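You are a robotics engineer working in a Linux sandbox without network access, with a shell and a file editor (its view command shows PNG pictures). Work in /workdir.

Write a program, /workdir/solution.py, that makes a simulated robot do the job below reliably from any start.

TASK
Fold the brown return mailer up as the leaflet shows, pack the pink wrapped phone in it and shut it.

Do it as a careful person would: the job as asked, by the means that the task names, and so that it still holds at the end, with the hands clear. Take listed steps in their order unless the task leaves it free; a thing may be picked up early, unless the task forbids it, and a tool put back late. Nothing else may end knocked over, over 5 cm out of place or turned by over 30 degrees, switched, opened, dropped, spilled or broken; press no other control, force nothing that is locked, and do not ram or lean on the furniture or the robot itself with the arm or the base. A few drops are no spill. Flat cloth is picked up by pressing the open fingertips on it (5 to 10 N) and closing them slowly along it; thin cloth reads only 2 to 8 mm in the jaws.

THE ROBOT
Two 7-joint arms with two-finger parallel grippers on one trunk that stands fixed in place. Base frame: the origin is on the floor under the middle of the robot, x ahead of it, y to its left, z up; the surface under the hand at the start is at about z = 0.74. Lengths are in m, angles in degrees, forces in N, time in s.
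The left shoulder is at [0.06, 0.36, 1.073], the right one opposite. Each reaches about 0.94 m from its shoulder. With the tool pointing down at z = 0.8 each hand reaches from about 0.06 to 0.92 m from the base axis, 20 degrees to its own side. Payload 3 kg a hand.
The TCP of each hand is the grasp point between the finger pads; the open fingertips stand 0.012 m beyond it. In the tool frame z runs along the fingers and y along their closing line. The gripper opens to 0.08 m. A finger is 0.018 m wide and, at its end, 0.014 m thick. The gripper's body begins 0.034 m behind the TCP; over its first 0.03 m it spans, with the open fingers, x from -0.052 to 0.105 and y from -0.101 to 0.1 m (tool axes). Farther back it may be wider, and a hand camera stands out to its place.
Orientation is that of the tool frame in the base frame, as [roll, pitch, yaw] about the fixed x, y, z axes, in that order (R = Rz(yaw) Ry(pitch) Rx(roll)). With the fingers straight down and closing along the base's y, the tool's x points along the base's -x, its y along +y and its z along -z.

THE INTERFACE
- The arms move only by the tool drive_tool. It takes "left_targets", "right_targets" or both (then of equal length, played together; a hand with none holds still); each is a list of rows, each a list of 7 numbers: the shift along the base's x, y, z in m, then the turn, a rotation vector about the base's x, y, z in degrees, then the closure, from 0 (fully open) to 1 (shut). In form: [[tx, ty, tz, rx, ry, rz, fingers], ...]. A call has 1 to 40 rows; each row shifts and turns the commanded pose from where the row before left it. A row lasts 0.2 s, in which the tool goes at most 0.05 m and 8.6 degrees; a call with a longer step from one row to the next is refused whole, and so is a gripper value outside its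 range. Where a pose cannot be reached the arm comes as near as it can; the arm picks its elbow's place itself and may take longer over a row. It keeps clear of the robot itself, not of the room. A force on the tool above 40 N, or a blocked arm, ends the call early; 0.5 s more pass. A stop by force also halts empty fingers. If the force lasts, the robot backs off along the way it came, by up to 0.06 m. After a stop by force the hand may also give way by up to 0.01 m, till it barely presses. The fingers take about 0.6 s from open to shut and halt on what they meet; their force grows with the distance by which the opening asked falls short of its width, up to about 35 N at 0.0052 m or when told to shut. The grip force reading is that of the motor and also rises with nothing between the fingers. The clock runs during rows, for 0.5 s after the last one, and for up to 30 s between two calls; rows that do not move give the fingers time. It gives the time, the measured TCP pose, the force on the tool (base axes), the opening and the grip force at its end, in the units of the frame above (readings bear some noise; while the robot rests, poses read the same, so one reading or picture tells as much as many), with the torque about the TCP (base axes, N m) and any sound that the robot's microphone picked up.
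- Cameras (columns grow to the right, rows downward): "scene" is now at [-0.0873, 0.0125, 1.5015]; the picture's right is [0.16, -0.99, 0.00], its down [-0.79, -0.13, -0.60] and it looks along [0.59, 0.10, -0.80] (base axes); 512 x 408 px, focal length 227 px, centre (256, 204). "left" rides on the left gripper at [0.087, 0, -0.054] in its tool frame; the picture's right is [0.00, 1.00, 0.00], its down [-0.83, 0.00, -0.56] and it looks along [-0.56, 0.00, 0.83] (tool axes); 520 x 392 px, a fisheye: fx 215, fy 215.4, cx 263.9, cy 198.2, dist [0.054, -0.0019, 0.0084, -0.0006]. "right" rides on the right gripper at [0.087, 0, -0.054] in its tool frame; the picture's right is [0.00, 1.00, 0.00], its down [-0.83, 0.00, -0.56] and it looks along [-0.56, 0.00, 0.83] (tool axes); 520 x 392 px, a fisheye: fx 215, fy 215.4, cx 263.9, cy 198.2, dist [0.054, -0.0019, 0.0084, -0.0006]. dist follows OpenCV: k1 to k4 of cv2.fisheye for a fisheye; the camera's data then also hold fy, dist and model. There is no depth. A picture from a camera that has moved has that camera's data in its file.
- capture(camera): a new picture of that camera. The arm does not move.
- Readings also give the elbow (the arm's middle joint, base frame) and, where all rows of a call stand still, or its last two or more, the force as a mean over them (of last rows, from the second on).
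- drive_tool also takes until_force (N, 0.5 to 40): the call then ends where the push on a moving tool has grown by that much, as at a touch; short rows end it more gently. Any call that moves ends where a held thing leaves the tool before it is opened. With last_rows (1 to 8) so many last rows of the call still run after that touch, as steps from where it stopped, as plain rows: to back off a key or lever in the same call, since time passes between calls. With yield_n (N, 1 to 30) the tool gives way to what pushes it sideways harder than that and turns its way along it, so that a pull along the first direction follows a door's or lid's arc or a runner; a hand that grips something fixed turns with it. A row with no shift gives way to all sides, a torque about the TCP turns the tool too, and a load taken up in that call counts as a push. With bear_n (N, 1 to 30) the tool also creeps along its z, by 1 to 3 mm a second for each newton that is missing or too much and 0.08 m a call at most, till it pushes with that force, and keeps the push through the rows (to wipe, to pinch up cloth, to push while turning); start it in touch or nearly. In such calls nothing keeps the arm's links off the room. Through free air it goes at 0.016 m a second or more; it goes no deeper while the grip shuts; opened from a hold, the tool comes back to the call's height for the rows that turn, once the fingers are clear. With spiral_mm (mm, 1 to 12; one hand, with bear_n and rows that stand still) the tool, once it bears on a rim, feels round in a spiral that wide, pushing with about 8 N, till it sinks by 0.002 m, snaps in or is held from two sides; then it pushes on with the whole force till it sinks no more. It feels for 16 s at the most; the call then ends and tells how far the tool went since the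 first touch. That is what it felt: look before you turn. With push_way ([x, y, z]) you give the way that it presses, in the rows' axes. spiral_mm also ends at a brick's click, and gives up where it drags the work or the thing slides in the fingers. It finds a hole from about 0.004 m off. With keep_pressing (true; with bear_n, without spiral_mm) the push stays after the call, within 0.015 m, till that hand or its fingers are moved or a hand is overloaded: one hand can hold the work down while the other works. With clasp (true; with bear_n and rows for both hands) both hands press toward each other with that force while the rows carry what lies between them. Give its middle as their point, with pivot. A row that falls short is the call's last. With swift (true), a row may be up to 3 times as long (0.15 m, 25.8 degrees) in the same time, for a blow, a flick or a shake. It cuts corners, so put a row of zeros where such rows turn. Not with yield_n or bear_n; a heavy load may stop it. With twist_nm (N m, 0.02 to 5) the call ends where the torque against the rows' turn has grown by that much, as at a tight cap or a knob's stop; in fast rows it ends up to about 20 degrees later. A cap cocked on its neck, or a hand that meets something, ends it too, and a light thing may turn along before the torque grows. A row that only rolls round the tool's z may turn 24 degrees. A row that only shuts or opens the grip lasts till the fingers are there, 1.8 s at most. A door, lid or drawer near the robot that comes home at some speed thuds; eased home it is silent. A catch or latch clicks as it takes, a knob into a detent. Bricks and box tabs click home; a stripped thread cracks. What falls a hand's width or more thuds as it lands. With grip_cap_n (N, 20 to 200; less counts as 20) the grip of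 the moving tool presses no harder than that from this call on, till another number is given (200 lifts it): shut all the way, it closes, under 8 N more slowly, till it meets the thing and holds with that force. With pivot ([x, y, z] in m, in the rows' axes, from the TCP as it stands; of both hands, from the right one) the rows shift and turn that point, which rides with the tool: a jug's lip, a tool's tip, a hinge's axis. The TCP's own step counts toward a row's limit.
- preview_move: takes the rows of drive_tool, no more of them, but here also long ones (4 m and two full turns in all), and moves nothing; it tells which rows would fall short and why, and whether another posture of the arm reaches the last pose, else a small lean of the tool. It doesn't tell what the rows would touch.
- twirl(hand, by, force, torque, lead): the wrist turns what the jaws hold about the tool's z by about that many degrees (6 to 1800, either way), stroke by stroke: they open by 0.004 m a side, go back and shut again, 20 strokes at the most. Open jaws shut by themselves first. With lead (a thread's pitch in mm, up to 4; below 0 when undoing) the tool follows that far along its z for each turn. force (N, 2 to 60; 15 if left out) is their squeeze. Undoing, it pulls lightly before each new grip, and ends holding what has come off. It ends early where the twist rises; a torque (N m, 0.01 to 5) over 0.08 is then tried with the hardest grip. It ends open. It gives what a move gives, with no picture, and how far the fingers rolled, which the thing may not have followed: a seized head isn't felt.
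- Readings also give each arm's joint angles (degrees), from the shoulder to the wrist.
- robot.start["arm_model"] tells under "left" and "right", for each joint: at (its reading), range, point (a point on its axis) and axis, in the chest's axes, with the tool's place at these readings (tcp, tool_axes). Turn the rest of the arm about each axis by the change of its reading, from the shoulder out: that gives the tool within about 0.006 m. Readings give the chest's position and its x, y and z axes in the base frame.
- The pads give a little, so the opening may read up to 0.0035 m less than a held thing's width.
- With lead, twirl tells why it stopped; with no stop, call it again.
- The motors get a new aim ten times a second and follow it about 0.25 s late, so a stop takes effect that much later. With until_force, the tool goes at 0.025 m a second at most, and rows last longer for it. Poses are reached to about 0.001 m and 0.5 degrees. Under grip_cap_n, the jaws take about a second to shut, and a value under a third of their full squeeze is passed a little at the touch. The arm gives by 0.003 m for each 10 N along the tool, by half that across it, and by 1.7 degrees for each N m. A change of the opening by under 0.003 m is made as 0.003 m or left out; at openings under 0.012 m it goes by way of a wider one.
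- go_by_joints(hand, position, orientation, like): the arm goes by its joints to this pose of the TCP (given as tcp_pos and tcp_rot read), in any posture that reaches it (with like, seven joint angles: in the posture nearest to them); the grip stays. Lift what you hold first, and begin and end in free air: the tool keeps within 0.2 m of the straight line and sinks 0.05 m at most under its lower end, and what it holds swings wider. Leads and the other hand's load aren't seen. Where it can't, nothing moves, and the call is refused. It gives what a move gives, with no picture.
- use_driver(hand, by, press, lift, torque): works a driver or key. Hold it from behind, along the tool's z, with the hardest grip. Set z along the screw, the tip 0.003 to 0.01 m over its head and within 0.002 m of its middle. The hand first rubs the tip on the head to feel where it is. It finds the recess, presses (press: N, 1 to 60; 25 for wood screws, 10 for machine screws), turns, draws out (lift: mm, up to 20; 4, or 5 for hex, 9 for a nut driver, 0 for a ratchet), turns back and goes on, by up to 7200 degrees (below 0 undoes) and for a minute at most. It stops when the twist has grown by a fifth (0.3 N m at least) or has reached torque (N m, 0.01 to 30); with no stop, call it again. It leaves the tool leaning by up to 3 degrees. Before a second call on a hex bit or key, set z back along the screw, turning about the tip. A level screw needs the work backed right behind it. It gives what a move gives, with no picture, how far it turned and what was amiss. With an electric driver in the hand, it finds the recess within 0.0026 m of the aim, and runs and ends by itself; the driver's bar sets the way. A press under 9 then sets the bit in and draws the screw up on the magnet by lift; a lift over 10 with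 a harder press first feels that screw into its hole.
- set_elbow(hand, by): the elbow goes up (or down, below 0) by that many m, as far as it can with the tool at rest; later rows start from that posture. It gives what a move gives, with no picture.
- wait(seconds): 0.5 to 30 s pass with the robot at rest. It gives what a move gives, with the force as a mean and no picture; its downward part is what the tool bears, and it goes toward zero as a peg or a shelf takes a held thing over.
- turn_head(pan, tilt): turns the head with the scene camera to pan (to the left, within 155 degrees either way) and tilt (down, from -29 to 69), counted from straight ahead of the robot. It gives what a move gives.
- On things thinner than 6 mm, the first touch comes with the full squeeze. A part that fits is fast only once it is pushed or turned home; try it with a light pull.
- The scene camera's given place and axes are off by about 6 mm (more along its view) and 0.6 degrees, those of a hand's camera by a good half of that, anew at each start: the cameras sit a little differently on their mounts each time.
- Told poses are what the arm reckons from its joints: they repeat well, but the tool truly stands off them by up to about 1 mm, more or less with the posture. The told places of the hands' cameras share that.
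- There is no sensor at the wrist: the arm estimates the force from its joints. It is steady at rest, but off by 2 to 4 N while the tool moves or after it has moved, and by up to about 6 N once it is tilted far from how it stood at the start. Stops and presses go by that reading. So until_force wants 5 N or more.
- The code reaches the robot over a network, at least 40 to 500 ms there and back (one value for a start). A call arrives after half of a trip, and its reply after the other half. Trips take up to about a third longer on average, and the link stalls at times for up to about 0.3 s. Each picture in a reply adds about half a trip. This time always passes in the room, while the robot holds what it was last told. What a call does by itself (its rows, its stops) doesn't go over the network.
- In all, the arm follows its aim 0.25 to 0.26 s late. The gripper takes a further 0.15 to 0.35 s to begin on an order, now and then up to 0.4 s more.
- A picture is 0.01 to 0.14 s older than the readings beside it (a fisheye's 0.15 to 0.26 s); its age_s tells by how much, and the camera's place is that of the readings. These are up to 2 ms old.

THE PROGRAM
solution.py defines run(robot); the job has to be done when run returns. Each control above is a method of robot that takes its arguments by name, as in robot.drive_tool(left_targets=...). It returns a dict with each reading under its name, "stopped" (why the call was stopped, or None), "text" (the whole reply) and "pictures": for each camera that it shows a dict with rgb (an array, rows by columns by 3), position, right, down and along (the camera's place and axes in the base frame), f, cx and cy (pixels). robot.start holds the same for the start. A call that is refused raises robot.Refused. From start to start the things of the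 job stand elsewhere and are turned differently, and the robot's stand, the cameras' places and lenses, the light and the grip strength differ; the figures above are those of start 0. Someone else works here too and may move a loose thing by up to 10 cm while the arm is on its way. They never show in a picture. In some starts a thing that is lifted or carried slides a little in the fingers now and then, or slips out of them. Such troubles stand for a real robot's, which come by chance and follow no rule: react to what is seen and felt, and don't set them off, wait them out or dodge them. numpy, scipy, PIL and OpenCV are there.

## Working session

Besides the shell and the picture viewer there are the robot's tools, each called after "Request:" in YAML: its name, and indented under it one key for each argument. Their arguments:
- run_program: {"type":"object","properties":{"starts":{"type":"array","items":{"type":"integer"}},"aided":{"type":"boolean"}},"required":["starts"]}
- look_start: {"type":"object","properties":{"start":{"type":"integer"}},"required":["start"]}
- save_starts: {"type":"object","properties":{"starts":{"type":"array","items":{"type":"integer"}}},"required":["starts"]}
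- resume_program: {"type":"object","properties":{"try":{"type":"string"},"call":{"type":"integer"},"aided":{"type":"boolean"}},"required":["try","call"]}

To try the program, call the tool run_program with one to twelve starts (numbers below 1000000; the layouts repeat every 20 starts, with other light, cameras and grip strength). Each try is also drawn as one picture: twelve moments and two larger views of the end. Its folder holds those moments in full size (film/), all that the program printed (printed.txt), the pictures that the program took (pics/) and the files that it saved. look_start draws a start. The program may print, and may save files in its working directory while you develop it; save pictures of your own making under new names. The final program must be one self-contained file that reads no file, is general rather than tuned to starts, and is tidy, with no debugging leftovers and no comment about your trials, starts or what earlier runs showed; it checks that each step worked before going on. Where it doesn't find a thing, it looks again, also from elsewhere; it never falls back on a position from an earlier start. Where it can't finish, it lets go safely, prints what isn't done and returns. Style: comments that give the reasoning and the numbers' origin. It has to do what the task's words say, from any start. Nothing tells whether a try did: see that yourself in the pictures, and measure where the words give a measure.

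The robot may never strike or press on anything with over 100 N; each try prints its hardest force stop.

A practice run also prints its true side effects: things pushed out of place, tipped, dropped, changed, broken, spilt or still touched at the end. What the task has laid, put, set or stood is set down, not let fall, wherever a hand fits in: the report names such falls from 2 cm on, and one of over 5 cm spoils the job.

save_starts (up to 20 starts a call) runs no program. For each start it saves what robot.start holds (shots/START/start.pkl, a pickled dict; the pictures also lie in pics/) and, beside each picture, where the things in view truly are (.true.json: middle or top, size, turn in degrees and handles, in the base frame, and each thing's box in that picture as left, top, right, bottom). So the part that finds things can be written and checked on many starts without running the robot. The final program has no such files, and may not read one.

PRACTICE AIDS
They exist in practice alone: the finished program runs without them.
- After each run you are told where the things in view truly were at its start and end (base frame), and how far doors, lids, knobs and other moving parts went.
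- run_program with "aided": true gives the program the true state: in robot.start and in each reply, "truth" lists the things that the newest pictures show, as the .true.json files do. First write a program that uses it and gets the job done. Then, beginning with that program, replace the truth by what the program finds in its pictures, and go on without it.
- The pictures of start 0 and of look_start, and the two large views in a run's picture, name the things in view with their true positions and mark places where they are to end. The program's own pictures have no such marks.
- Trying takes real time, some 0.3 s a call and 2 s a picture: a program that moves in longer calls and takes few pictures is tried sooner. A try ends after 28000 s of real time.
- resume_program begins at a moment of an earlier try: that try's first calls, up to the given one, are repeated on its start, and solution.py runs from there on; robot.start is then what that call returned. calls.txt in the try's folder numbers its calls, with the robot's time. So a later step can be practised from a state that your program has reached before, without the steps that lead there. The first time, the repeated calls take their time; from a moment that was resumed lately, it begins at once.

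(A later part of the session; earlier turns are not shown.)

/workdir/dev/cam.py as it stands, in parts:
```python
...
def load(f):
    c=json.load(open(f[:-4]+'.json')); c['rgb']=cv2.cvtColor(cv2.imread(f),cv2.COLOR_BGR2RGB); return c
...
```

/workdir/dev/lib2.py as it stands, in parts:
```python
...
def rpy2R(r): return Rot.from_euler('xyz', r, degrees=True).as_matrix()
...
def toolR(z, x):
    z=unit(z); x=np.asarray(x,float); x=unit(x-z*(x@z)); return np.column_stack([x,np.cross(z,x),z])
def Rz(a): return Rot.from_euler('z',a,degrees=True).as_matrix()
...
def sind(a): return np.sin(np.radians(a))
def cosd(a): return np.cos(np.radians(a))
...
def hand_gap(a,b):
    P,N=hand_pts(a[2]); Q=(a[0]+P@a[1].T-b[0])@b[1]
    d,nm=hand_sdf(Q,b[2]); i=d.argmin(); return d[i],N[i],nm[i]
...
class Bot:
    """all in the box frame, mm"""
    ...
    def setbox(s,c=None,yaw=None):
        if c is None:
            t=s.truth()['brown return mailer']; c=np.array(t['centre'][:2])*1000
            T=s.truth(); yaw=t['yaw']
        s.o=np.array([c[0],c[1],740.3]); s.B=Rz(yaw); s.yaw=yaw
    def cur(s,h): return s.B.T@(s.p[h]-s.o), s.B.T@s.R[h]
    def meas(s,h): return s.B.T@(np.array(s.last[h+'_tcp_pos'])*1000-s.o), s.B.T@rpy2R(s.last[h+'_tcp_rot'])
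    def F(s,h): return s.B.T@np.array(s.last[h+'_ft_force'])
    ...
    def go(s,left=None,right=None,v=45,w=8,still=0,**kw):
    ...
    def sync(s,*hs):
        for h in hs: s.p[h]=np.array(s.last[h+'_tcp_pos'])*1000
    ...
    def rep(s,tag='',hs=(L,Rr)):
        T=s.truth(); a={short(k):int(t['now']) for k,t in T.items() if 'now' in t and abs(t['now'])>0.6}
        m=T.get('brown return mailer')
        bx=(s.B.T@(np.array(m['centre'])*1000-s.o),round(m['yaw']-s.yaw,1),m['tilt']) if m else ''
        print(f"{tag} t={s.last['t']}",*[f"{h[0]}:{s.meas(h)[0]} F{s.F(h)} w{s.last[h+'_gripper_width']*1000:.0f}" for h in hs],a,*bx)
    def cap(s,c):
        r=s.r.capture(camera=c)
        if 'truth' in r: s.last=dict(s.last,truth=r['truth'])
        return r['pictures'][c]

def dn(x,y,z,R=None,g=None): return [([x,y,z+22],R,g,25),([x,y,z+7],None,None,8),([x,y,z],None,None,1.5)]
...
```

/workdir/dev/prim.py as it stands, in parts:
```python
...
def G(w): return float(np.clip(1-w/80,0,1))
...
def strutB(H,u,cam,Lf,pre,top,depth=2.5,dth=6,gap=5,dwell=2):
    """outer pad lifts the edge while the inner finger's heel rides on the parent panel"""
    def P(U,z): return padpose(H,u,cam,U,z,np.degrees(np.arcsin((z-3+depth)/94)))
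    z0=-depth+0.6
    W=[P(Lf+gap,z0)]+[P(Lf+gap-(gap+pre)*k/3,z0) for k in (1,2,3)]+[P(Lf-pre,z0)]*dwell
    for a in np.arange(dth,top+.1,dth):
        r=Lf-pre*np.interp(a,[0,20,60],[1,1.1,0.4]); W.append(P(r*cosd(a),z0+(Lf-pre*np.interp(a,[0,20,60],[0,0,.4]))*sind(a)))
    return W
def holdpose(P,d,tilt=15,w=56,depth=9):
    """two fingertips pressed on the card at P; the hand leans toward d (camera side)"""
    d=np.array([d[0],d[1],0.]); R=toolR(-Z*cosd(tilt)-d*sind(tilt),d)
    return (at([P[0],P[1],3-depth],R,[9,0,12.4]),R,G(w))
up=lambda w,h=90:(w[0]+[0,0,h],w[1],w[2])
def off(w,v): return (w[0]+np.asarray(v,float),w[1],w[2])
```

```bash
cd /workdir; head -22 runs/030_start16/printed.txt | cut -c1-300
```

```text
[[-0.   5.2 -2.1 -0.2  0.3  0.2  0. ]
 [-0.1  5.7  0.   0.   0.   0.   0. ]
 [-0.1  5.7  0.   0.   0.   0.   0. ]
 [ 0.   0.   0.   0.   0.   0.   0. ]
 [ 0.   0.   0.   0.   0.   0.   0. ]
 [-0.   1.1  2.6 -2.8 -0.  -0.   0. ]
 [-0.   1.4  2.6 -2.8 -0.   0.   0. ]
 [-0.   1.6  2.5 -2.7 -0.  -0.   0. ]
 [-0.   0.8  2.3 -2.5 -0.   0.   0. ]
 [-0.   0.6  2.  -2.3 -0.  -0.   0. ]
 [-0.   1.   1.8 -2.1 -0.   0.   0. ]
 [-0.   1.4  1.6 -1.9 -0.  -0.   0. ]
 [-0.   1.8  1.4 -1.6 -0.   0.   0. ]
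 [-0.   2.2  1.1 -1.3 -0.  -0.   0. ]
 [-0.   2.7  0.9 -1.1 -0.   0.   0. ]]
every row is in reach
['stopped', 'text', 'every row is in reach', 'truth', 'pictures']
1 [ 25.  -55.1  11.5] [ 25.9 -56.7  13.8] [178.3, -0.1, -178.7] [-0.4 -5.9  8.1] {} ["right joints allow a turn about the tool's z of: [80.0, -280.0]"]
2 [ 25.  -49.4  11.5] [ 27.7 -54.3  13.7] [178.4, -0.1, -178.7] [ -2.5 -13.5  10.6] {} ["right joints allow a turn about the tool's z of: [80.0, -280.0]"]
3 [ 25.  -43.7  11.5] [ 28.9 -51.1  13.7] [178.5, -0.2, -178.7] [ -1.3 -19.8  12. ] {} ["right joints allow a turn about the tool's z of: [80.0, -280.0]"]
4 [ 25.  -43.7  11.5] [ 28.9 -51.1  13.7] [178.6, -0.1, -178.7] [ -1.6 -20.1  11.7] {} ["right joints allow a turn about the tool's z of: [80.0, -280.0]"]
5 [ 25.  -43.7  11.5] [ 28.9 -51.1  13.7] [178.6, -0.1, -178.7] [ -1.2 -20.   11.5] {} ["right joints allow a turn about the tool's z of: [80.0, -280.0]"]
```

View /workdir/runs/030_start16/film/11_20s.png

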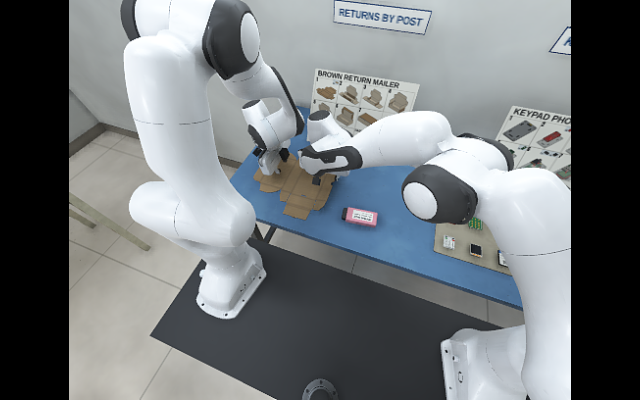

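```bash
cd /workdir; cat > dev/e22.py <<'E'
def run(robot):
    b=Bot(robot); b.setbox([476,270],1.0)
    mover,holder,A,Hd,pre=(Rr,L,([25,-51.4],[0,-1],[-1,0,0],44),([25,150],[0,1]),12)
    W=[off(w,[0,0,30]) for w in strutB(*A,pre,60)]; Hp=off(holdpose(*Hd,depth=3),[0,0,30])
    b.go(right=[W[0]],left=[Hp])
    for i in range(3,len(W),2):
        b.go(**{mover:W[i:i+1]}); print(i,b.cur(mover)[0],b.meas(mover)[0],b.last['right_tcp_rot'],b.F(mover))
    for i in range(6):
        b.go(**{mover:[off(W[-1],[0,10*i+10,0])]}); print(i,b.cur(mover)[0],b.meas(mover)[0],b.last['right_tcp_rot'],b.F(mover),b.F(holder))
        if np.linalg.norm(b.F(mover))>8: break
E
cat dev/lib2.py dev/prim.py dev/e22.py > solution.py
```

```text
(no output)
```

Request:
resume_program:
  try: "029_start16"
  call: 2

```text
start 16: the program ran to its end; ended at 8 s after 5 calls; force stops 0; side effects: none; picture: runs/031_start16/film.png
truly, at the start (base frame, m): brown return mailer middle [0.476, 0.27, 0.741], turned 1.0 degrees; pink wrapped phone middle [0.369, 0.044, 0.751], turned 97.0 degrees; brown return mailer inside top [0.476, 0.274, 0.743], turned 1.0 degrees; brown return mailer tuck flap middle [0.471, 0.486, 0.741], turned to -0.0 degrees (shut 90.0, open 0.0); brown return mailer lid middle [0.473, 0.417, 0.741], turned to -0.0 degrees (shut 90.0, open 0.0); brown return mailer left lid wing middle [0.375, 0.416, 0.741], turned to 0.0 degrees (shut 90.0, open 0.0); brown return mailer back wall middle [0.475, 0.344, 0.741], turned to -0.0 degrees (shut 90.0, open 0.0); brown return mailer right lid wing middle [0.57, 0.421, 0.741], turned to 0.0 degrees (shut 90.0, open 0.0); brown return mailer left back ear middle [0.363, 0.34, 0.741], turned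 to 0.0 degrees (shut 90.0, open 0.0); brown return mailer right back ear middle [0.586, 0.346, 0.741], turned to 0.0 degrees (shut 90.0, open 0.0); brown return mailer left outer wall middle [0.36, 0.267, 0.741], turned to -0.0 degrees (shut 90.0, open 0.0); brown return mailer left wall top middle [0.335, 0.267, 0.741], turned to 0.0 degrees (shut 90.0, open 0.0); brown return mailer front wall middle [0.478, 0.197, 0.741], turned to 0.0 degrees (shut 90.0, open 0.0); brown return mailer right front ear middle [0.59, 0.2, 0.741], turned to -0.0 degrees (shut 90.0, open 0.0); brown return mailer left inner wall middle [0.31, 0.266, 0.741], turned to 0.0 degrees (shut 90.0, open 0.0); brown return mailer right outer wall middle [0.592, 0.273, 0.741], turned to -0.0 degrees (shut 90.0, open 0.0)
truly, at the end (base frame, m): brown return mailer middle [0.476, 0.27, 0.741], turned 1.0 degrees; pink wrapped phone middle [0.369, 0.044, 0.751], turned 97.0 degrees; brown return mailer inside top [0.476, 0.274, 0.743], turned 1.0 degrees; brown return mailer lid middle [0.473, 0.417, 0.741], turned to -0.0 degrees (shut 90.0, open 0.0); brown return mailer front wall middle [0.478, 0.197, 0.741], turned to 0.0 degrees (shut 90.0, open 0.0); brown return mailer right lid wing middle [0.57, 0.421, 0.741], turned to 0.0 degrees (shut 90.0, open 0.0); brown return mailer back wall middle [0.475, 0.344, 0.741], turned to -0.0 degrees (shut 90.0, open 0.0); brown return mailer tuck flap middle [0.471, 0.486, 0.741], turned to -0.0 degrees (shut 90.0, open 0.0); brown return mailer right front ear middle [0.59, 0.2, 0.741], turned to -0.0 degrees (shut 90.0, open 0.0); brown return mailer right outer wall middle [0.592, 0.273, 0.741], turned to -0.0 degrees (shut 90.0, open 0.0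); brown return mailer right back ear middle [0.586, 0.346, 0.741], turned to 0.0 degrees (shut 90.0, open 0.0); brown return mailer left lid wing middle [0.375, 0.416, 0.741], turned to 0.0 degrees (shut 90.0, open 0.0); brown return mailer right wall top middle [0.618, 0.274, 0.741], turned to 0.0 degrees (shut 90.0, open 0.0); brown return mailer left front ear middle [0.366, 0.195, 0.741], turned to -0.0 degrees (shut 90.0, open 0.0); brown return mailer left outer wall middle [0.36, 0.267, 0.741], turned to -0.0 degrees (shut 90.0, open 0.0); brown return mailer right inner wall middle [0.643, 0.274, 0.741], turned to 0.0 degrees (shut 90.0, open 0.0)
truly, parts that move: brown return mailer tuck flap turns from 90 (shut) to 0 (open) degrees: -0 at the start, -0 to -0 on the way, -0 at the end; brown return mailer lid turns from 90 (shut) to 0 (open) degrees: -0 at the start, -0 to -0 on the way, -0 at the end; brown return mailer left lid wing turns from 90 (shut) to 0 (open) degrees: 0 at the start, 0 to 0 on the way, 0 at the end; brown return mailer back wall turns from 90 (shut) to 0 (open) degrees: -0 at the start, -0 to -0 on the way, -0 at the end; brown return mailer right lid wing turns from 90 (shut) to 0 (open) degrees: 0 at the start, 0 to 0 on the way, 0 at the end; brown return mailer left back ear turns from 90 (shut) to 0 (open) degrees: 0 at the start, 0 to 0 on the way, 0 at the end; brown return mailer right back ear turns from 90 (shut) to 0 (open) degrees: 0 at the start, 0 to 0 on the way, 0 at the end; brown return mailer left outer wall turns from 90 (shut) to 0 (open) degrees: -0 at the start, -0 to -0 on the way, -0 at the end
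3 [ 25.  -43.7  41.5] [ 24.6 -43.1  42.1] [178.4, -0.4, -178.9] [-1.4 -0.7 -1.3]
5 [ 25.  -43.7  41.5] [ 24.6 -43.2  41.7] [178.4, -0.4, -178.9] [-1.3 -0.4 -1.3]
7 [ 25.  -41.2  46.7] [ 24.4 -41.4  46.9] [-176.0, 0.0, -178.9] [-0.3 -0.1 -1.5]
   !! ['right hand out of reach, approached as far as the arm can: row 1 (row 1: the arm would meet the other arm; short by 0.004 m and 4.0 degrees)']
STOPPED None
```

```bash
cd /workdir; cat > dev/fk.py <<'E'
import pickle, numpy as np
from scipy.spatial.transform import Rotation as Rot
np.set_printoptions(precision=3,suppress=True,linewidth=200)
S=pickle.load(open('/workdir/shots/16/start.pkl','rb'))
AM=S['arm_model']
if __name__=='__main__':
    print(S.keys())
    for h in AM:
        print(h,{k:v for k,v in AM[h].items() if k!='joints'} if isinstance(AM[h],dict) else '')
        for j in (AM[h]['joints'] if 'joints' in AM[h] else []): print(j)
E
python3 dev/fk.py | cut -c1-400
```

```text
dict_keys(['stopped', 'text', 't', 'left_tcp_pos', 'left_tcp_rot', 'left_ft_force', 'left_wrist_torque', 'left_gripper_width', 'left_grasp_force', 'left_joint angles', 'left_elbow', 'right_tcp_pos', 'right_tcp_rot', 'right_ft_force', 'right_wrist_torque', 'right_gripper_width', 'right_grasp_force', 'right_joint angles', 'right_elbow', 'chest position', 'chest axes', 'head pan, tilt', 'pictures', '
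left {'at': [-15.97, -23.41, 2.06, 151.36, 0.91, 51.95, -14.54], 'range': [[-164.0, 164.0], [-99.0, 99.0], [-164.0, 164.0], [6.0, 174.0], [-164.0, 164.0], [-33.0, 179.0], [-209.0, 119.0]], 'point': [[0.06, 0.36, 0.0], [0.06, 0.36, 0.0], [-0.0607, 0.3255, 0.29], [0.0128, 0.3434, 0.3227], [0.3551, 0.4318, 0.1516], [0.3551, 0.4318, 0.1516], [0.4404, 0.4542, 0.0447]], 'axis': [[0.0, 0.0, -1.0], [-0.27
right {'at': [31.25, 10.27, 5.23, 112.64, -1.1, 57.12, 36.96], 'range': [[-164.0, 164.0], [-99.0, 99.0], [-164.0, 164.0], [6.0, 174.0], [-164.0, 164.0], [-33.0, 179.0], [-209.0, 119.0]], 'point': [[0.06, -0.36, 0.0], [0.06, -0.36, 0.0], [0.1082, -0.3308, 0.3109], [0.1734, -0.2824, 0.2963], [0.4677, -0.0626, 0.1572], [0.4677, -0.0626, 0.1572], [0.538, -0.0097, 0.0502]], 'axis': [[0.0, 0.0, 1.0], [-
```

```bash
cd /workdir; cat > dev/fk.py <<'E'
import pickle, numpy as np
from scipy.spatial.transform import Rotation as Rot
np.set_printoptions(precision=3,suppress=True,linewidth=200)
S=pickle.load(open('/workdir/shots/16/start.pkl','rb'))
AM=S['arm_model']; CH=np.array([0,0,1.073])
def fk(h,q):
    m=AM[h]; R=np.eye(3); t=np.zeros(3); P=[];A=[]
    for i in range(7):
        p=R@m['point'][i]+t; a=R@m['axis'][i]; P.append(p); A.append(a)
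        D=Rot.from_rotvec(a*np.radians(q[i]-m['at'][i])).as_matrix(); R=D@R; t=D@(t-p)+p
    return np.array(P)+CH,np.array(A),R@m['tcp']+t+CH,R@np.array(m['tool_axes']).T
if __name__=='__main__':
    for h in AM: print(h,AM[h]['axis'],AM[h]['tcp'],AM[h]['tool_axes'])
    for h,q in (('left',[-6.6, 25.0, -0.6, 140.4, 43.6, 21.4, -137.5]),('right',[50.3, 60.6, 4.3, 69.6, -9.1, 54.5, 57.4])):
        P,A,t,R=fk(h,q); print(h); print(np.hstack([P,A])); print(t); print(R)
E
python3 dev/fk.py | cut -c1-400
```

```text
left [[0.0, 0.0, -1.0], [-0.2751, 0.9614, 0.0], [0.382, 0.1093, -0.9177], [-0.2431, 0.9699, 0.0143], [-0.7626, -0.2002, 0.6151], [-0.2526, 0.9676, 0.0018], [-0.0011, -0.0022, 1.0]] [0.4405, 0.4544, -0.0553] [[-1.0, -0.0016, -0.0011], [-0.0016, 1.0, 0.0022], [0.0011, 0.0022, -1.0]]
right [[0.0, 0.0, 1.0], [-0.5188, 0.8549, 0.0], [0.1524, 0.0925, 0.984], [-0.5933, 0.8048, 0.0162], [0.6709, 0.5055, -0.5426], [-0.6017, 0.7987, 0.0002], [0.0001, 0.0003, -1.0]] [0.538, -0.0096, -0.0498] [[-1.0, -0.0005, -0.0001], [-0.0005, 1.0, 0.0003], [0.0001, 0.0003, -1.0]]
left
[[ 0.06   0.36   1.073  0.     0.    -1.   ]
 [ 0.06   0.36   1.073 -0.115  0.993  0.   ]
 [ 0.193  0.375  1.359 -0.42  -0.049 -0.906]
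 [ 0.267  0.385  1.325 -0.124  0.992  0.004]
 [ 0.442  0.408  0.974 -0.25  -0.035  0.968]
 [ 0.442  0.408  0.974 -0.752  0.636 -0.171]
 [ 0.501  0.446  0.854 -0.01   0.248  0.969]]
[0.502 0.421 0.757]
[[-0.022  1.     0.01 ]
 [ 0.968  0.024 -0.248]
 [-0.248  0.004 -0.969]]
right
[[ 0.06  -0.36   1.073  0.     0.     1.   ]
 [ 0.06  -0.36   1.073 -0.769  0.639  0.   ]
 [ 0.236 -0.148  1.228  0.556  0.67   0.491]
 [ 0.257 -0.113  1.156 -0.791  0.609  0.065]
 [ 0.459  0.169  0.972  0.433  0.632 -0.643]
 [ 0.459  0.169  0.972 -0.849  0.525 -0.056]
 [ 0.506  0.233  0.859  0.005 -0.098 -0.995]]
[0.506 0.223 0.759]
[[-1.    -0.013  0.005]
 [-0.013  0.995 -0.098]
 [-0.004 -0.098 -0.995]]
```

```bash
cd /workdir; cat > dev/e23.py <<'E'
def run(robot):
    b=Bot(robot); b.setbox([400,50],0.0)
    X,Y=np.array([1.,0,0]),np.array([0,1.,0])
    def T(lean,t,cam): return toolR(-Z*cosd(t)-np.array(lean)*sind(t),cam)
    C=[(Y,T(Y,0,-X),T(-Y,0,-X)),(Y,T(Y,0,Y),T(-Y,0,-Y)),(Y,T(Y,20,Y),T(-Y,20,-Y)),(Y,T(Y,0,Y),T(-Y,0,-X)),(Y,T(Y,-15,-X),T(-Y,-15,-X)),
       (X,T(X,0,X),T(-X,0,-X)),(X,T(X,15,X),T(-X,15,-X)),(X,T(X,15,X),T(-X,-20,-Y))]
    out=[]
    for d,RL,RR in C:
        c=np.array([0,0,130.])
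        b.go(left=[(c+Y*200+d*(60 if d is X else 0),)],right=[(c-Y*200-d*(60 if d is X else 0),)])
        if d is X and len(out)==5: b.go(left=[(None,T(Y,0,Y))])
        b.go(left=[(None,RL)],right=[(None,RR)])
        if d is X: b.go(left=[(c+Y*200+d*150,),(c+d*150,)],right=[(c-Y*200-d*150,),(c-d*150,)])
        s=150
        while hand_gap((c+d*s,RL,80),(c-d*s,RR,80))[0]>12: s-=1
        try: b.go(left=[(c+d*150,),(c+d*s,None,None,5)],right=[(c-d*150,),(c-d*s,None,None,5)]); st=0
        except SystemExit: st=1
        print(len(out),st,'want',2*s,'got',np.linalg.norm(b.meas(L)[0]-b.meas(Rr)[0]).round(),b.F(L))
        out.append((st,b.last['left_joint angles'],b.last['right_joint angles']))
        b.go(left=[(c+d*150,RL)],right=[(c-d*150,RR)])
    json.dump(out,open('guard.json','w'))
E
cat dev/lib2.py dev/prim.py dev/e23.py > solution.py
```

```text
(no output)
```

Request:
run_program:
  starts: [13]

```text
start 13: the program ran to its end; ended at 66 s after 29 calls; force stops 0; side effects: none; picture: runs/032_start13/film.png
truly, at the start (base frame, m): brown return mailer middle [0.504, 0.242, 0.741], turned -57.0 degrees; pink wrapped phone middle [0.4, -0.144, 0.751], turned 35.0 degrees; brown return mailer inside top [0.507, 0.244, 0.743], turned -57.0 degrees; brown return mailer right front ear middle [0.504, 0.109, 0.741], turned to -0.0 degrees (shut 90.0, open 0.0); brown return mailer right inner wall middle [0.595, 0.102, 0.741], turned to 0.0 degrees (shut 90.0, open 0.0); brown return mailer right wall top middle [0.581, 0.123, 0.741], turned to 0.0 degrees (shut 90.0, open 0.0); brown return mailer right outer wall middle [0.567, 0.145, 0.741], turned to -0.0 degrees (shut 90.0, open 0.0); brown return mailer left inner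 wall middle [0.413, 0.382, 0.741], turned to 0.0 degrees (shut 90.0, open 0.0); brown return mailer left wall top middle [0.427, 0.361, 0.741], turned to 0.0 degrees (shut 90.0, open 0.0); red front shell middle [0.564, -0.318, 0.751], turned -90.0 degrees; brown return mailer left back ear middle [0.504, 0.376, 0.741], turned to 0.0 degrees (shut 90.0, open 0.0); brown return mailer left outer wall middle [0.441, 0.34, 0.741], turned to -0.0 degrees (shut 90.0, open 0.0); white keypad middle [0.424, -0.318, 0.756], turned -90.0 degrees; brown return mailer left front ear middle [0.382, 0.297, 0.741], turned to -0.0 degrees (shut 90.0, open 0.0); brown return mailer left lid wing middle [0.575, 0.405, 0.741], turned to 0.0 degrees (shut 90.0, open 0.0); brown return mailer right back ear middle [0.626, 0.188, 0.741], turned to 0.0 degrees (shut 90.0, open 0.0)
truly, at the end (base frame, m): brown return mailer middle [0.504, 0.242, 0.741], turned -57.0 degrees; pink wrapped phone middle [0.4, -0.144, 0.751], turned 35.0 degrees; brown return mailer inside top [0.507, 0.244, 0.743], turned -57.0 degrees; brown return mailer back wall middle [0.566, 0.283, 0.741], turned to -0.0 degrees (shut 90.0, open 0.0); brown return mailer right back ear middle [0.626, 0.188, 0.741], turned to 0.0 degrees (shut 90.0, open 0.0); brown return mailer lid middle [0.627, 0.322, 0.741], turned to -0.0 degrees (shut 90.0, open 0.0); brown return mailer right outer wall middle [0.567, 0.145, 0.741], turned to -0.0 degrees (shut 90.0, open 0.0); brown return mailer front wall middle [0.442, 0.202, 0.741], turned to 0.0 degrees (shut 90.0, open 0.0); brown return mailer right wall top middle [0.581, 0.123, 0.741], turned to 0.0 degrees (shut 90.0, open 0.0); brown return mailer right lid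 wing middle [0.681, 0.241, 0.741], turned to 0.0 degrees (shut 90.0, open 0.0); brown return mailer left back ear middle [0.504, 0.376, 0.741], turned to 0.0 degrees (shut 90.0, open 0.0); brown return mailer left outer wall middle [0.441, 0.34, 0.741], turned to -0.0 degrees (shut 90.0, open 0.0); brown return mailer right front ear middle [0.504, 0.109, 0.741], turned to -0.0 degrees (shut 90.0, open 0.0); brown return mailer right inner wall middle [0.595, 0.102, 0.741], turned to 0.0 degrees (shut 90.0, open 0.0); brown return mailer left lid wing middle [0.575, 0.405, 0.741], turned to 0.0 degrees (shut 90.0, open 0.0); brown return mailer left wall top middle [0.427, 0.361, 0.741], turned to 0.0 degrees (shut 90.0, open 0.0)
truly, parts that move: brown return mailer right front ear turns from 90 (shut) to 0 (open) degrees: -0 at the start, -0 to -0 on the way, -0 at the end; brown return mailer right inner wall turns from 90 (shut) to 0 (open) degrees: 0 at the start, 0 to 0 on the way, 0 at the end; brown return mailer right wall top turns from 90 (shut) to 0 (open) degrees: 0 at the start, 0 to 0 on the way, 0 at the end; brown return mailer right outer wall turns from 90 (shut) to 0 (open) degrees: -0 at the start, -0 to -0 on the way, -0 at the end; brown return mailer left inner wall turns from 90 (shut) to 0 (open) degrees: 0 at the start, 0 to 0 on the way, 0 at the end; brown return mailer left wall top turns from 90 (shut) to 0 (open) degrees: 0 at the start, 0 to 0 on the way, 0 at the end; brown return mailer left back ear turns from 90 (shut) to 0 (open) degrees: 0 at the start, 0 to 0 on the way, 0 at the end; brown return mailer left outer wall turns from 90 (shut) to 0 (open) degrees: -0 at the start, -0 to -0 on the way, -0 at the end
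0 0 want 216 got 214.0 [0.5 0.2 0.4]
1 0 want 120 got 119.0 [ 1.3 -0.9  1.1]
2 0 want 80 got 79.0 [ 0.8 -0.5 -0.1]
3 0 want 166 got 164.0 [ 1.9 -1.3  0.7]
4 0 want 260 got 258.0 [ 1.4 -0.1  2.1]
   !! ['stopped in row 17 (left hand): the arm was blocked (arm near the other arm); the commanded pose is now the measured one']
STOPPED stopped in row 17 (left hand): the arm was blocked (arm near the other arm); the commanded pose is now the measured one
5 1 want 120 got 159.0 [ 2.2 -0.1  1.4]
   !! ['right hand out of reach, approached as far as the arm can: row 2 (row 2: joint 4 at its end (1 is at the shoulder); short by 0.009 m and 0.0 degrees)']
STOPPED None
```

```bash
cd /workdir; python3 -c "
import json,numpy as np
for s in range(20):
    T={}
    for c in ('scene','left','right'):
        for x in json.load(open(f'shots/{s}/pics/000_{c}.true.json'))['things']: T[x['name']]=x
    m=T['brown return mailer']; p=T['pink wrapped phone']; a=np.radians(m['yaw']); d=(np.array(p['centre'])-m['centre'])[:2]*1000
    print(s,m['centre'][:2],m['yaw'],'phone',p['centre'][:2],p['yaw'],'in box frame',round(d@[np.cos(a),np.sin(a)]),round(d@[-np.sin(a),np.cos(a)]),round((p['yaw']-m['yaw'])%180), [(k[:9],v['centre'][:2]) for k,v in T.items() if k in('leaflet',)])
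"
```

```text
0 [0.511, 0.178] 48.0 phone [0.455, -0.095] -7.0 in box frame -240 -141 125 []
1 [0.461, 0.094] 118.0 phone [0.529, -0.228] 158.0 in box frame -316 91 40 []
2 [0.411, 0.101] -28.0 phone [0.456, -0.101] 1.0 in box frame 135 -157 29 [('leaflet', [0.726, 0.158])]
3 [0.469, 0.141] -39.0 phone [0.502, -0.094] 8.0 in box frame 174 -162 47 []
4 [0.565, 0.133] 35.0 phone [0.482, -0.133] 158.0 in box frame -221 -170 123 []
5 [0.392, 0.106] -113.0 phone [0.368, -0.133] 164.0 in box frame 229 71 97 []
6 [0.395, 0.112] -115.0 phone [0.407, -0.13] 29.0 in box frame 214 113 144 [('leaflet', [0.776, 0.212])]
7 [0.461, 0.134] -22.0 phone [0.508, -0.07] 84.0 in box frame 120 -172 106 [('leaflet', [0.765, 0.195])]
8 [0.449, 0.175] -54.0 phone [0.614, -0.053] 10.0 in box frame 281 -1 64 []
9 [0.415, 0.143] 180.0 phone [0.456, -0.147] -18.0 in box frame -41 290 162 [('leaflet', [0.801, 0.121])]
10 [0.405, 0.091] 21.0 phone [0.396, -0.156] -97.0 in box frame -97 -227 62 [('leaflet', [0.733, 0.088])]
11 [0.435, -0.022] -21.0 phone [0.513, -0.213] 150.0 in box frame 141 -150 171 []
12 [0.493, 0.055] -28.0 phone [0.404, -0.122] -21.0 in box frame 5 -198 7 []
13 [0.504, 0.242] -57.0 phone [0.4, -0.144] 35.0 in box frame 267 -297 92 []
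14 [0.422, 0.246] -151.0 phone [0.46, -0.082] -178.0 in box frame 126 305 153 [('leaflet', [0.706, 0.124])]
15 [0.594, 0.06] 30.0 phone [0.818, -0.062] 150.0 in box frame 133 -218 120 []
16 [0.476, 0.27] 1.0 phone [0.369, 0.044] 97.0 in box frame -111 -224 96 []
17 [0.426, 0.065] -17.0 phone [0.539, -0.114] 156.0 in box frame 160 -138 173 []
18 [0.59, 0.121] 167.0 phone [0.801, -0.131] -29.0 in box frame -262 198 164 []
19 [0.358, 0.084] -77.0 phone [0.436, -0.154] 120.0 in box frame 249 22 17 [('leaflet', [0.736, 0.17])]
```

```bash
cd /workdir; cat >> dev/prim.py <<'E'
def side(H,u,U,z,t=0,w=56,cam=1):
    """fingers side by side along the hinge; their inner lower corner at U outside the hinge, height z; hand leans outward by t"""
    u=np.array([u[0],u[1],0.]); R=toolR(-Z*cosd(t)-u*sind(t),cam*u)
    return (np.array([H[0],H[1],0.])+u*U+Z*z-R@[-9*cam,0,12.4],R,G(w))
def prise(H,u,Lf,Fr,Fn,top,dth=6,w=56,cam=1,z0=-0.3,ch=0.7,gap=5,dwell=2):
    W=[side(H,u,Lf+gap,z0,-2,w,cam)]
    W+=[side(H,u,Lf+gap-(gap+ch*Fr)*k/3,z0,-2,w,cam) for k in (1,2,3)]; W+=W[-1:]*dwell
    for a in np.arange(dth,top+.1,dth):
        fn=Fn*np.interp(a,[0,11,60],[0,1,1.3]); fu=-Fr*cosd(a)-fn*sind(a); fz=-Fr*sind(a)+fn*cosd(a)
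        W.append(side(H,u,Lf*cosd(a)+ch*fu,1+Lf*sind(a)+0.33*fz,-2,w,cam))
    return W
E
cat > dev/e24.py <<'E'
def run(robot):
    b=Bot(robot); b.setbox()
    H,u=[0,-51.4],[0,-1]
    W=prise(H,u,44,20,9,48); Hp=holdpose([0,44],[0,1],tilt=15,depth=10)
    b.go(right=[up(W[0])],left=[up(Hp)]); b.cap('left'); b.setbox(); b.sync(L,Rr)
    b.go(right=dn(*W[0][0]),left=dn(*(Hp[0]+[0,0,8]))+[(Hp[0],None,None,3)]); b.rep('down')
    b.go(right=W[1:6]); b.rep('pre')
    for i in range(6,len(W),2): b.go(right=W[i:i+2]); b.rep(str(i))
    b.go(right=[(b.cur(Rr)[0]+[0,-40,0],)],v=10); b.rep('free')
E
cat dev/lib2.py dev/prim.py dev/e24.py > solution.py
```

```text
(no output)
```

Request:
run_program:
  starts: [17]
  aided: true

```text
start 17: the program ran to its end; ended at 8 s after 4 calls; force stops 0; side effects: return box is still touched; picture: runs/033_start17/film.png
truly, at the start (base frame, m): brown return mailer middle [0.426, 0.065, 0.741], turned -17.0 degrees; pink wrapped phone middle [0.539, -0.114, 0.751], turned 156.0 degrees; brown return mailer inside top [0.427, 0.068, 0.743], turned -17.0 degrees; red front shell middle [0.564, -0.318, 0.751], turned -90.0 degrees; white keypad middle [0.424, -0.318, 0.756], turned -90.0 degrees; brown return mailer right front ear middle [0.512, -0.038, 0.741], turned to -0.0 degrees (shut 90.0, open 0.0); green keypad board middle [0.564, -0.403, 0.754], turned -90.0 degrees; small display middle [0.424, -0.403, 0.755], turned -90.0 degrees; large parts board middle [0.507, -0.403, 0.746], turned -90.0 degrees; brown return mailer front wall middle [0.405, -0.006, 0.741], turned to 0.0 degrees (shut 90.0, open 0.0); brown return mailer tuck flap middle [0.49, 0.27, 0.741], turned to -0.0 degrees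 (shut 90.0, open 0.0); brown return mailer right inner wall middle [0.586, 0.016, 0.741], turned to 0.0 degrees (shut 90.0, open 0.0); brown return mailer right wall top middle [0.562, 0.023, 0.741], turned to 0.0 degrees (shut 90.0, open 0.0); brown return mailer lid middle [0.469, 0.205, 0.741], turned to -0.0 degrees (shut 90.0, open 0.0); brown return mailer right outer wall middle [0.537, 0.03, 0.741], turned to -0.0 degrees (shut 90.0, open 0.0); brown return mailer left lid wing middle [0.376, 0.235, 0.741], turned to 0.0 degrees (shut 90.0, open 0.0)
truly, at the end (base frame, m): brown return mailer middle [0.426, 0.065, 0.741], turned -17.0 degrees; pink wrapped phone middle [0.539, -0.114, 0.751], turned 156.0 degrees; brown return mailer inside top [0.428, 0.068, 0.743], turned -17.0 degrees; brown return mailer front wall middle [0.405, -0.006, 0.742], turned to 0.0 degrees (shut 90.0, open 0.0); brown return mailer back wall middle [0.448, 0.135, 0.741], turned to 0.0 degrees (shut 90.0, open 0.0); brown return mailer lid middle [0.469, 0.205, 0.742], turned to -0.0 degrees (shut 90.0, open 0.0); brown return mailer left back ear middle [0.341, 0.167, 0.742], turned to 0.0 degrees (shut 90.0, open 0.0); brown return mailer left front ear middle [0.298, 0.028, 0.742], turned to 0.0 degrees (shut 90.0, open 0.0); brown return mailer right front ear middle [0.512, -0.038, 0.742], turned to 0.0 degrees (shut 90.0, open 0.0); brown return mailer right back ear middle [0.555, 0.101, 0.742], turned to 0.0 degrees (shut 90.0, open 0.0); brown return mailer left outer wall middle [0.315, 0.099, 0.742], turned to 0.0 degrees (shut 90.0, open 0.0); brown return mailer right outer wall middle [0.537, 0.031, 0.742], turned to 0.0 degrees (shut 90.0, open 0.0); brown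 return mailer left lid wing middle [0.376, 0.235, 0.742], turned to 0.0 degrees (shut 90.0, open 0.0); brown return mailer right lid wing middle [0.563, 0.177, 0.742], turned to 0.0 degrees (shut 90.0, open 0.0); brown return mailer left wall top middle [0.291, 0.106, 0.742], turned to -0.0 degrees (shut 90.0, open 0.0); brown return mailer right wall top middle [0.562, 0.023, 0.742], turned to -0.0 degrees (shut 90.0, open 0.0)
truly, parts that move: brown return mailer right front ear turns from 90 (shut) to 0 (open) degrees: -0 at the start, -0 to -0 on the way, 0 at the end; brown return mailer front wall turns from 90 (shut) to 0 (open) degrees: 0 at the start, 0 to 0 on the way, 0 at the end; brown return mailer tuck flap turns from 90 (shut) to 0 (open) degrees: -0 at the start, -0 to -0 on the way, -0 at the end; brown return mailer right inner wall turns from 90 (shut) to 0 (open) degrees: 0 at the start, 0 to 0 on the way, 0 at the end; brown return mailer right wall top turns from 90 (shut) to 0 (open) degrees: 0 at the start, 0 to 0 on the way, -0 at the end; brown return mailer lid turns from 90 (shut) to 0 (open) degrees: -0 at the start, -0 to -0 on the way, -0 at the end; brown return mailer right outer wall turns from 90 (shut) to 0 (open) degrees: -0 at the start, -0 to -0 on the way, 0 at the end; brown return mailer left lid wing turns from 90 (shut) to 0 (open) degrees: 0 at the start, 0 to 0 on the way, 0 at the end
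down t=6.7 l:[ 0.4 39.  16.6] F[-4.4 -1.9 24.9] w56 r:[  -0.5 -109.1   12.4] F[ 0.2 -1.9  1.8] w56 {} [0.  0.  0.7] 0.0 0
   !! ['right hand out of reach, approached as far as the arm can: row 1 (row 1: the arm would meet the other arm; short by 0.005 m and 0.0 degrees)']
STOPPED None
```

```bash
cd /workdir; cat > dev/e23.py <<'E'
def run(robot):
    b=Bot(robot); b.setbox([420,30],0.0)
    X,Y=np.array([1.,0,0]),np.array([0,1.,0])
    def T(lean,t,cam): return toolR(-Z*cosd(t)-np.array(lean)*sind(t),cam)
    out=[]
    C=[(0,0,1,0,1,0),(0,15,1,0,1,0),(0,25,1,20,1,0),(0,0,1,0,0,0),(0,0,0,0,0,0),(0,-15,0,-15,0,0),(0,20,1,-15,0,0),(-17,15,1,0,1,0),(25,15,1,0,1,0),(0,0,1,0,1,60),(0,20,0,0,0,0),(0,-20,1,20,1,0)]
    for yaw,tl,cl,tr,cr,dz in C:
        d=Rz(yaw)@Y; e=Rz(yaw)@-X
        RL=T(d,tl,d if cl else e); RR=T(-d,tr,-d if cr else e)
        c=np.array([0,0,110.])
        b.go(right=[(c-d*220+Z*dz,)]); b.go(left=[(c+d*75,RL)],right=[(None,RR)])
        s=290
        while hand_gap((c+d*75,RL,80),(c+d*(75-s)+Z*dz,RR,80))[0]>6: s-=1
        try: b.go(right=[(c+d*(75-s)+Z*dz,None,None,20)]); st=0
        except SystemExit: st=1
        print(len(out),st,'want',s,'got',round((b.meas(L)[0]-b.meas(Rr)[0])@d),b.F(L))
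        out.append((st,b.last['left_joint angles'],b.last['right_joint angles']))
    json.dump(out,open('guard.json','w'))
E
cat dev/lib2.py dev/prim.py dev/e23.py > solution.py
```

```text
(no output)
```

Request:
resume_program:
  try: "033_start17"
  call: 1

```text
start 17: the program ran to its end; ended at 83 s after 36 calls; force stops 0; side effects: none; picture: runs/034_start17/film.png
truly, at the start (base frame, m): brown return mailer middle [0.426, 0.065, 0.741], turned -17.0 degrees; pink wrapped phone middle [0.539, -0.114, 0.751], turned 156.0 degrees; brown return mailer inside top [0.427, 0.068, 0.743], turned -17.0 degrees; red front shell middle [0.564, -0.318, 0.751], turned -90.0 degrees; white keypad middle [0.424, -0.318, 0.756], turned -90.0 degrees; brown return mailer right front ear middle [0.512, -0.038, 0.741], turned to -0.0 degrees (shut 90.0, open 0.0); green keypad board middle [0.564, -0.403, 0.754], turned -90.0 degrees; small display middle [0.424, -0.403, 0.755], turned -90.0 degrees; large parts board middle [0.507, -0.403, 0.746], turned -90.0 degrees; brown return mailer front wall middle [0.405, -0.006, 0.741], turned to 0.0 degrees (shut 90.0, open 0.0); brown return mailer tuck flap middle [0.49, 0.27, 0.741], turned to -0.0 degrees (shut 90.0, open 0.0); brown return mailer right inner wall middle [0.586, 0.016, 0.741], turned to 0.0 degrees (shut 90.0, open 0.0); brown return mailer right wall top middle [0.562, 0.023, 0.741], turned to 0.0 degrees (shut 90.0, open 0.0); brown return mailer lid middle [0.469, 0.205, 0.741], turned to -0.0 degrees (shut 90.0, open 0.0); brown return mailer right outer wall middle [0.537, 0.03, 0.741], turned to -0.0 degrees (shut 90.0, open 0.0); brown return mailer left lid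 wing middle [0.376, 0.235, 0.741], turned to 0.0 degrees (shut 90.0, open 0.0)
truly, at the end (base frame, m): brown return mailer middle [0.426, 0.065, 0.741], turned -17.0 degrees; pink wrapped phone middle [0.539, -0.114, 0.751], turned 156.0 degrees; brown return mailer inside top [0.427, 0.068, 0.743], turned -17.0 degrees; brown return mailer front wall middle [0.405, -0.006, 0.741], turned to 0.0 degrees (shut 90.0, open 0.0); brown return mailer back wall middle [0.448, 0.135, 0.741], turned to -0.0 degrees (shut 90.0, open 0.0); brown return mailer right front ear middle [0.512, -0.038, 0.741], turned to -0.0 degrees (shut 90.0, open 0.0); brown return mailer left back ear middle [0.341, 0.167, 0.741], turned to 0.0 degrees (shut 90.0, open 0.0); brown return mailer left outer wall middle [0.315, 0.099, 0.741], turned to -0.0 degrees (shut 90.0, open 0.0); brown return mailer lid middle [0.469, 0.205, 0.741], turned to -0.0 degrees (shut 90.0, open 0.0); brown return mailer right outer wall middle [0.537, 0.03, 0.741], turned to -0.0 degrees (shut 90.0, open 0.0); brown return mailer left wall top middle [0.291, 0.106, 0.741], turned to -0.0 degrees (shut 90.0, open 0.0); brown return mailer left front ear middle [0.298, 0.028, 0.741], turned to -0.0 degrees (shut 90.0, open 0.0); brown return mailer right back ear middle [0.555, 0.101, 0.741], turned to 0.0 degrees (shut 90.0, open 0.0); brown return mailer left lid wing middle [0.376, 0.235, 0.741], turned to 0.0 degrees (shut 90.0, open 0.0); brown return mailer right wall top middle [0.562, 0.023, 0.741], turned to 0.0 degrees (shut 90.0, open 0.0); brown return mailer left inner wall middle [0.267, 0.113, 0.741], turned to -0.0 degrees (shut 90.0, open 0.0)
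truly, parts that move: brown return mailer right front ear turns from 90 (shut) to 0 (open) degrees: -0 at the start, -0 to -0 on the way, -0 at the end; brown return mailer front wall turns from 90 (shut) to 0 (open) degrees: 0 at the start, 0 to 0 on the way, 0 at the end; brown return mailer tuck flap turns from 90 (shut) to 0 (open) degrees: -0 at the start, -0 to -0 on the way, -0 at the end; brown return mailer right inner wall turns from 90 (shut) to 0 (open) degrees: 0 at the start, 0 to 0 on the way, 0 at the end; brown return mailer right wall top turns from 90 (shut) to 0 (open) degrees: 0 at the start, 0 to 0 on the way, 0 at the end; brown return mailer lid turns from 90 (shut) to 0 (open) degrees: -0 at the start, -0 to -0 on the way, -0 at the end; brown return mailer right outer wall turns from 90 (shut) to 0 (open) degrees: -0 at the start, -0 to -0 on the way, -0 at the end; brown return mailer left lid wing turns from 90 (shut) to 0 (open) degrees: 0 at the start, 0 to 0 on the way, 0 at the end
   ## hands 5 l6 l6 row 8
0 0 want 115 got 116 [ 0.2  0.4 -0.3]
   ## hands 6 bbox bbox row 9
1 0 want 97 got 98 [-0.3 -0.3 -1. ]
   ## hands 6 bbox bbox row 11
2 0 want 69 got 70 [-1.9 -2.6 -2.3]
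   ## hands 6 bbox body row 6
3 0 want 160 got 162 [ 0.  -0.1 -0.7]
   ## hands 6 body body row 4
4 0 want 210 got 212 [-1.   0.1  0.4]
   ## hands 5 body body row 2
5 0 want 254 got 256 [-0.8 -0.9 -2.5]
   ## hands 5 bbox body row 6
6 0 want 161 got 162 [-0.7  0.3 -0.3]
   ## hands 6 bbox bbox row 9
   !! ['right hand out of reach, approached as far as the arm can: row 10 (row 10: the arm would meet the other arm; short by 0.015 m and 0.0 degrees)']
STOPPED None
7 1 want 97 got 115 [ 1.7 -1.5 -0.5]
   ## hands 6 bbox bbox row 9
8 0 want 97 got 97 [ 0.6 -1.  -0.1]
   ## hands 5 l6 l6 row 8
9 0 want 115 got 116 [ 0.4 -1.3 -1.7]
   ## hands 6 body body row 5
10 0 want 192 got 193 [-1.  -1.1  0.7]
   ## hands 6 l6 l6 row 8
11 0 want 123 got 123 [-0.9 -1.6 -0.2]
```

```bash
cd /workdir; ls runs/034_start17; cat > tmp/g.py <<'E'
import sys,json; sys.path.insert(0,'dev')
from fk import *
D=json.load(open('runs/034_start17/guard.json'))+[(1,[-6.6, 25.0, -0.6, 140.4, 43.6, 21.4, -137.5],[50.3, 60.6, 4.3, 69.6, -9.1, 54.5, 57.4])]
def segs(h,q):
    P,A,t,R=fk(h,q); top=t-R[:,2]*0.207
    return {'up':(P[0],P[3]),'fore':(P[3],P[4]),'w':(P[4],top),'l7':(top,P[6]),'w-fl':(P[4],P[6]),'h':(P[6],t)}
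def dist(a,b):
    s=np.linspace(0,1,30)[:,None]; A=a[0]+s*(a[1]-a[0]); B=b[0]+s*(b[1]-b[0])
    return np.linalg.norm(A[:,None]-B[None],axis=2).min()*1000
for st,ql,qr in D:
    a,b=segs('left',ql),segs('right',qr)
    print(st,' '.join(f"{i}/{j}:{dist(a[i],b[j]):.0f}" for i,j in (('fore','fore'),('fore','w'),('w','fore'),('w','w'),('fore','l7'),('l7','fore'),('w','l7'),('l7','w'),('l7','l7'),('h','h'))),np.round(ql[4:6]),np.round(qr[4:6]))
E
python3 tmp/g.py
```

```text
calls.txt
film
film.png
guard.json
printed.txt
solution.py
0 fore/fore:232 fore/w:178 w/fore:190 w/w:113 fore/l7:178 l7/fore:190 w/l7:113 l7/w:113 l7/l7:113 h/h:114 [ 1. 24.] [-10.  29.]
0 fore/fore:227 fore/w:172 w/fore:224 w/w:150 fore/l7:172 l7/fore:224 w/l7:150 l7/w:146 l7/l7:123 h/h:98 [41. 17.] [-20.  31.]
0 fore/fore:220 fore/w:205 w/fore:220 w/w:205 fore/l7:198 l7/fore:246 w/l7:198 l7/w:209 l7/l7:146 h/h:70 [68. 20.] [25. 11.]
0 fore/fore:280 fore/w:223 w/fore:236 w/w:161 fore/l7:223 l7/fore:236 w/l7:161 l7/w:161 l7/l7:161 h/h:162 [ 1. 24.] [-15.  26.]
0 fore/fore:319 fore/w:268 w/fore:279 w/w:211 fore/l7:268 l7/fore:279 w/l7:211 l7/w:211 l7/l7:211 h/h:211 [ 4. 24.] [-11.  24.]
0 fore/fore:284 fore/w:222 w/fore:226 w/w:149 fore/l7:222 l7/fore:226 w/l7:149 l7/w:149 l7/l7:149 h/h:204 [-13.  38.] [-28.  38.]
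0 fore/fore:241 fore/w:179 w/fore:241 w/w:173 fore/l7:179 l7/fore:252 w/l7:173 l7/w:169 l7/l7:165 h/h:156 [53. 17.] [-29.  45.]
1 fore/fore:239 fore/w:173 w/fore:239 w/w:164 fore/l7:173 l7/fore:245 w/l7:164 l7/w:163 l7/l7:140 h/h:115 [30. 23.] [-11.  28.]
0 fore/fore:242 fore/w:205 w/fore:216 w/w:151 fore/l7:204 l7/fore:211 w/l7:151 l7/w:148 l7/l7:123 h/h:97 [44.  5.] [-25.  33.]
0 fore/fore:248 fore/w:192 w/fore:203 w/w:130 fore/l7:182 l7/fore:203 w/l7:115 l7/w:130 l7/l7:115 h/h:115 [-2. 24.] [-15.  38.]
0 fore/fore:309 fore/w:255 w/fore:309 w/w:254 fore/l7:255 l7/fore:320 w/l7:254 l7/w:251 l7/l7:227 h/h:192 [56. 18.] [-18.  26.]
0 fore/fore:225 fore/w:199 w/fore:171 w/w:122 fore/l7:195 l7/fore:171 w/l7:115 l7/w:122 l7/l7:115 h/h:115 [-23.  44.] [21.  9.]
1 fore/fore:240 fore/w:177 w/fore:240 w/w:177 fore/l7:177 l7/fore:301 w/l7:177 l7/w:224 l7/l7:213 h/h:197 [44. 21.] [-9. 54.]
```

```bash
cd /workdir; cat >> dev/fk.py <<'E'
def ik(h,p,R,q0,fix=None,it=60):
    q=np.array(q0,float)
    for _ in range(it):
        P,A,t,Rc=fk(h,q); e=np.r_[p-t,Rot.from_matrix(R@Rc.T).as_rotvec()*0.3]
        J=np.vstack([np.cross(A,t-P).T,A.T*0.3])
        if fix is not None: J[:,fix]=0
        dq=J.T@np.linalg.solve(J@J.T+1e-5*np.eye(6),e); q+=np.degrees(dq*min(1,0.3/max(1e-9,abs(dq).max())))
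        if np.linalg.norm(e)<1e-5: break
    return q,np.linalg.norm(e)
E
cat > tmp/g2.py <<'E'
import sys,json; sys.path.insert(0,'dev')
from fk import *
R=np.diag([-1,1,-1.])
for h,s in (('left',1),('right',-1)):
  q=np.array(AM[h]['at'])
  for j1 in (40,25,10,-5,-20,-35,-50):
    q[0]=j1; q,e=ik(h,np.array([0.42,0.08*s,0.78]),R,q,fix=0,it=200)
    P,A,t,_=fk(h,q); print(h,q.round(),round(e,4),'elbow',P[3],'wrist off',P[4]-t)
E
python3 tmp/g2.py
```

```text
left [ 40.  21.  -2. 144.   2.  15.  36.] 0.0 elbow [0.208 0.239 1.338] wrist off [-0.071  0.052  0.207]
left [ 25.  22.  10. 144. -14.  15.  48.] 0.0 elbow [0.228 0.265 1.337] wrist off [-0.058  0.066  0.207]
left [ 10.  24.  22. 143. -31.  18.  60.] 0.0 elbow [0.248 0.295 1.332] wrist off [-0.044  0.076  0.207]
left [ -5.  28.  35. 141. -46.  22.  71.] 0.0 elbow [0.27  0.33  1.321] wrist off [-0.029  0.083  0.207]
left [-20.  36.  49. 139. -61.  30.  80.] 0.0 elbow [0.295 0.379 1.298] wrist off [-0.015  0.087  0.207]
left [-35.  52.  64. 137. -77.  46.  88.] 0.0 elbow [0.325 0.455 1.239] wrist off [-0.003  0.088  0.207]
left [ -50.   96.   79.  137. -102.   87.   88.] 0.0 elbow [0.323 0.547 1.024] wrist off [-0.003  0.088  0.207]
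right [ 40.  21.  -2. 144.   2.  15.  36.] 0.0 elbow [ 0.208 -0.239  1.338] wrist off [-0.071 -0.052  0.207]
right [ 25.  22.  10. 144. -14.  15.  48.] 0.0 elbow [ 0.228 -0.265  1.337] wrist off [-0.058 -0.066  0.207]
right [ 10.  24.  22. 143. -31.  18.  60.] 0.0 elbow [ 0.248 -0.295  1.332] wrist off [-0.044 -0.076  0.207]
right [ -5.  28.  35. 141. -46.  22.  71.] 0.0 elbow [ 0.27  -0.33   1.321] wrist off [-0.029 -0.083  0.207]
right [-20.  36.  49. 139. -61.  30.  80.] 0.0 elbow [ 0.295 -0.379  1.299] wrist off [-0.015 -0.087  0.207]
right [-35.  52.  64. 137. -77.  46.  88.] 0.0 elbow [ 0.325 -0.455  1.239] wrist off [-0.003 -0.088  0.207]
right [ -50.   96.   79.  137. -102.   87.   88.] 0.0 elbow [ 0.323 -0.547  1.025] wrist off [-0.003 -0.088  0.207]
```

```bash
cd /workdir; cat >> dev/prim.py <<'E'
def ready(b):
    for h,s in ((L,1),(Rr,-1)):
        b.last=b.r.go_by_joints(hand=h,position=[0.42,0.2*s,0.95],orientation=[180,0,90*s],like=[-35,36,49,139,-61,30,-10])
        b.p[h]=np.array(b.last[h+'_tcp_pos'])*1000; b.R[h]=rpy2R(b.last[h+'_tcp_rot'])
def jt(b): print('   q',np.round(b.last['left_joint angles']),np.round(b.last['right_joint angles']))
E
sed -i 's/b=Bot(robot); b.setbox()$/b=Bot(robot); b.setbox(); ready(b); jt(b)/; s/b.rep(.down.)/b.rep("down"); jt(b)/' dev/e24.py; cat dev/lib2.py dev/prim.py dev/e24.py > solution.py
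```

```text
(no output)
```

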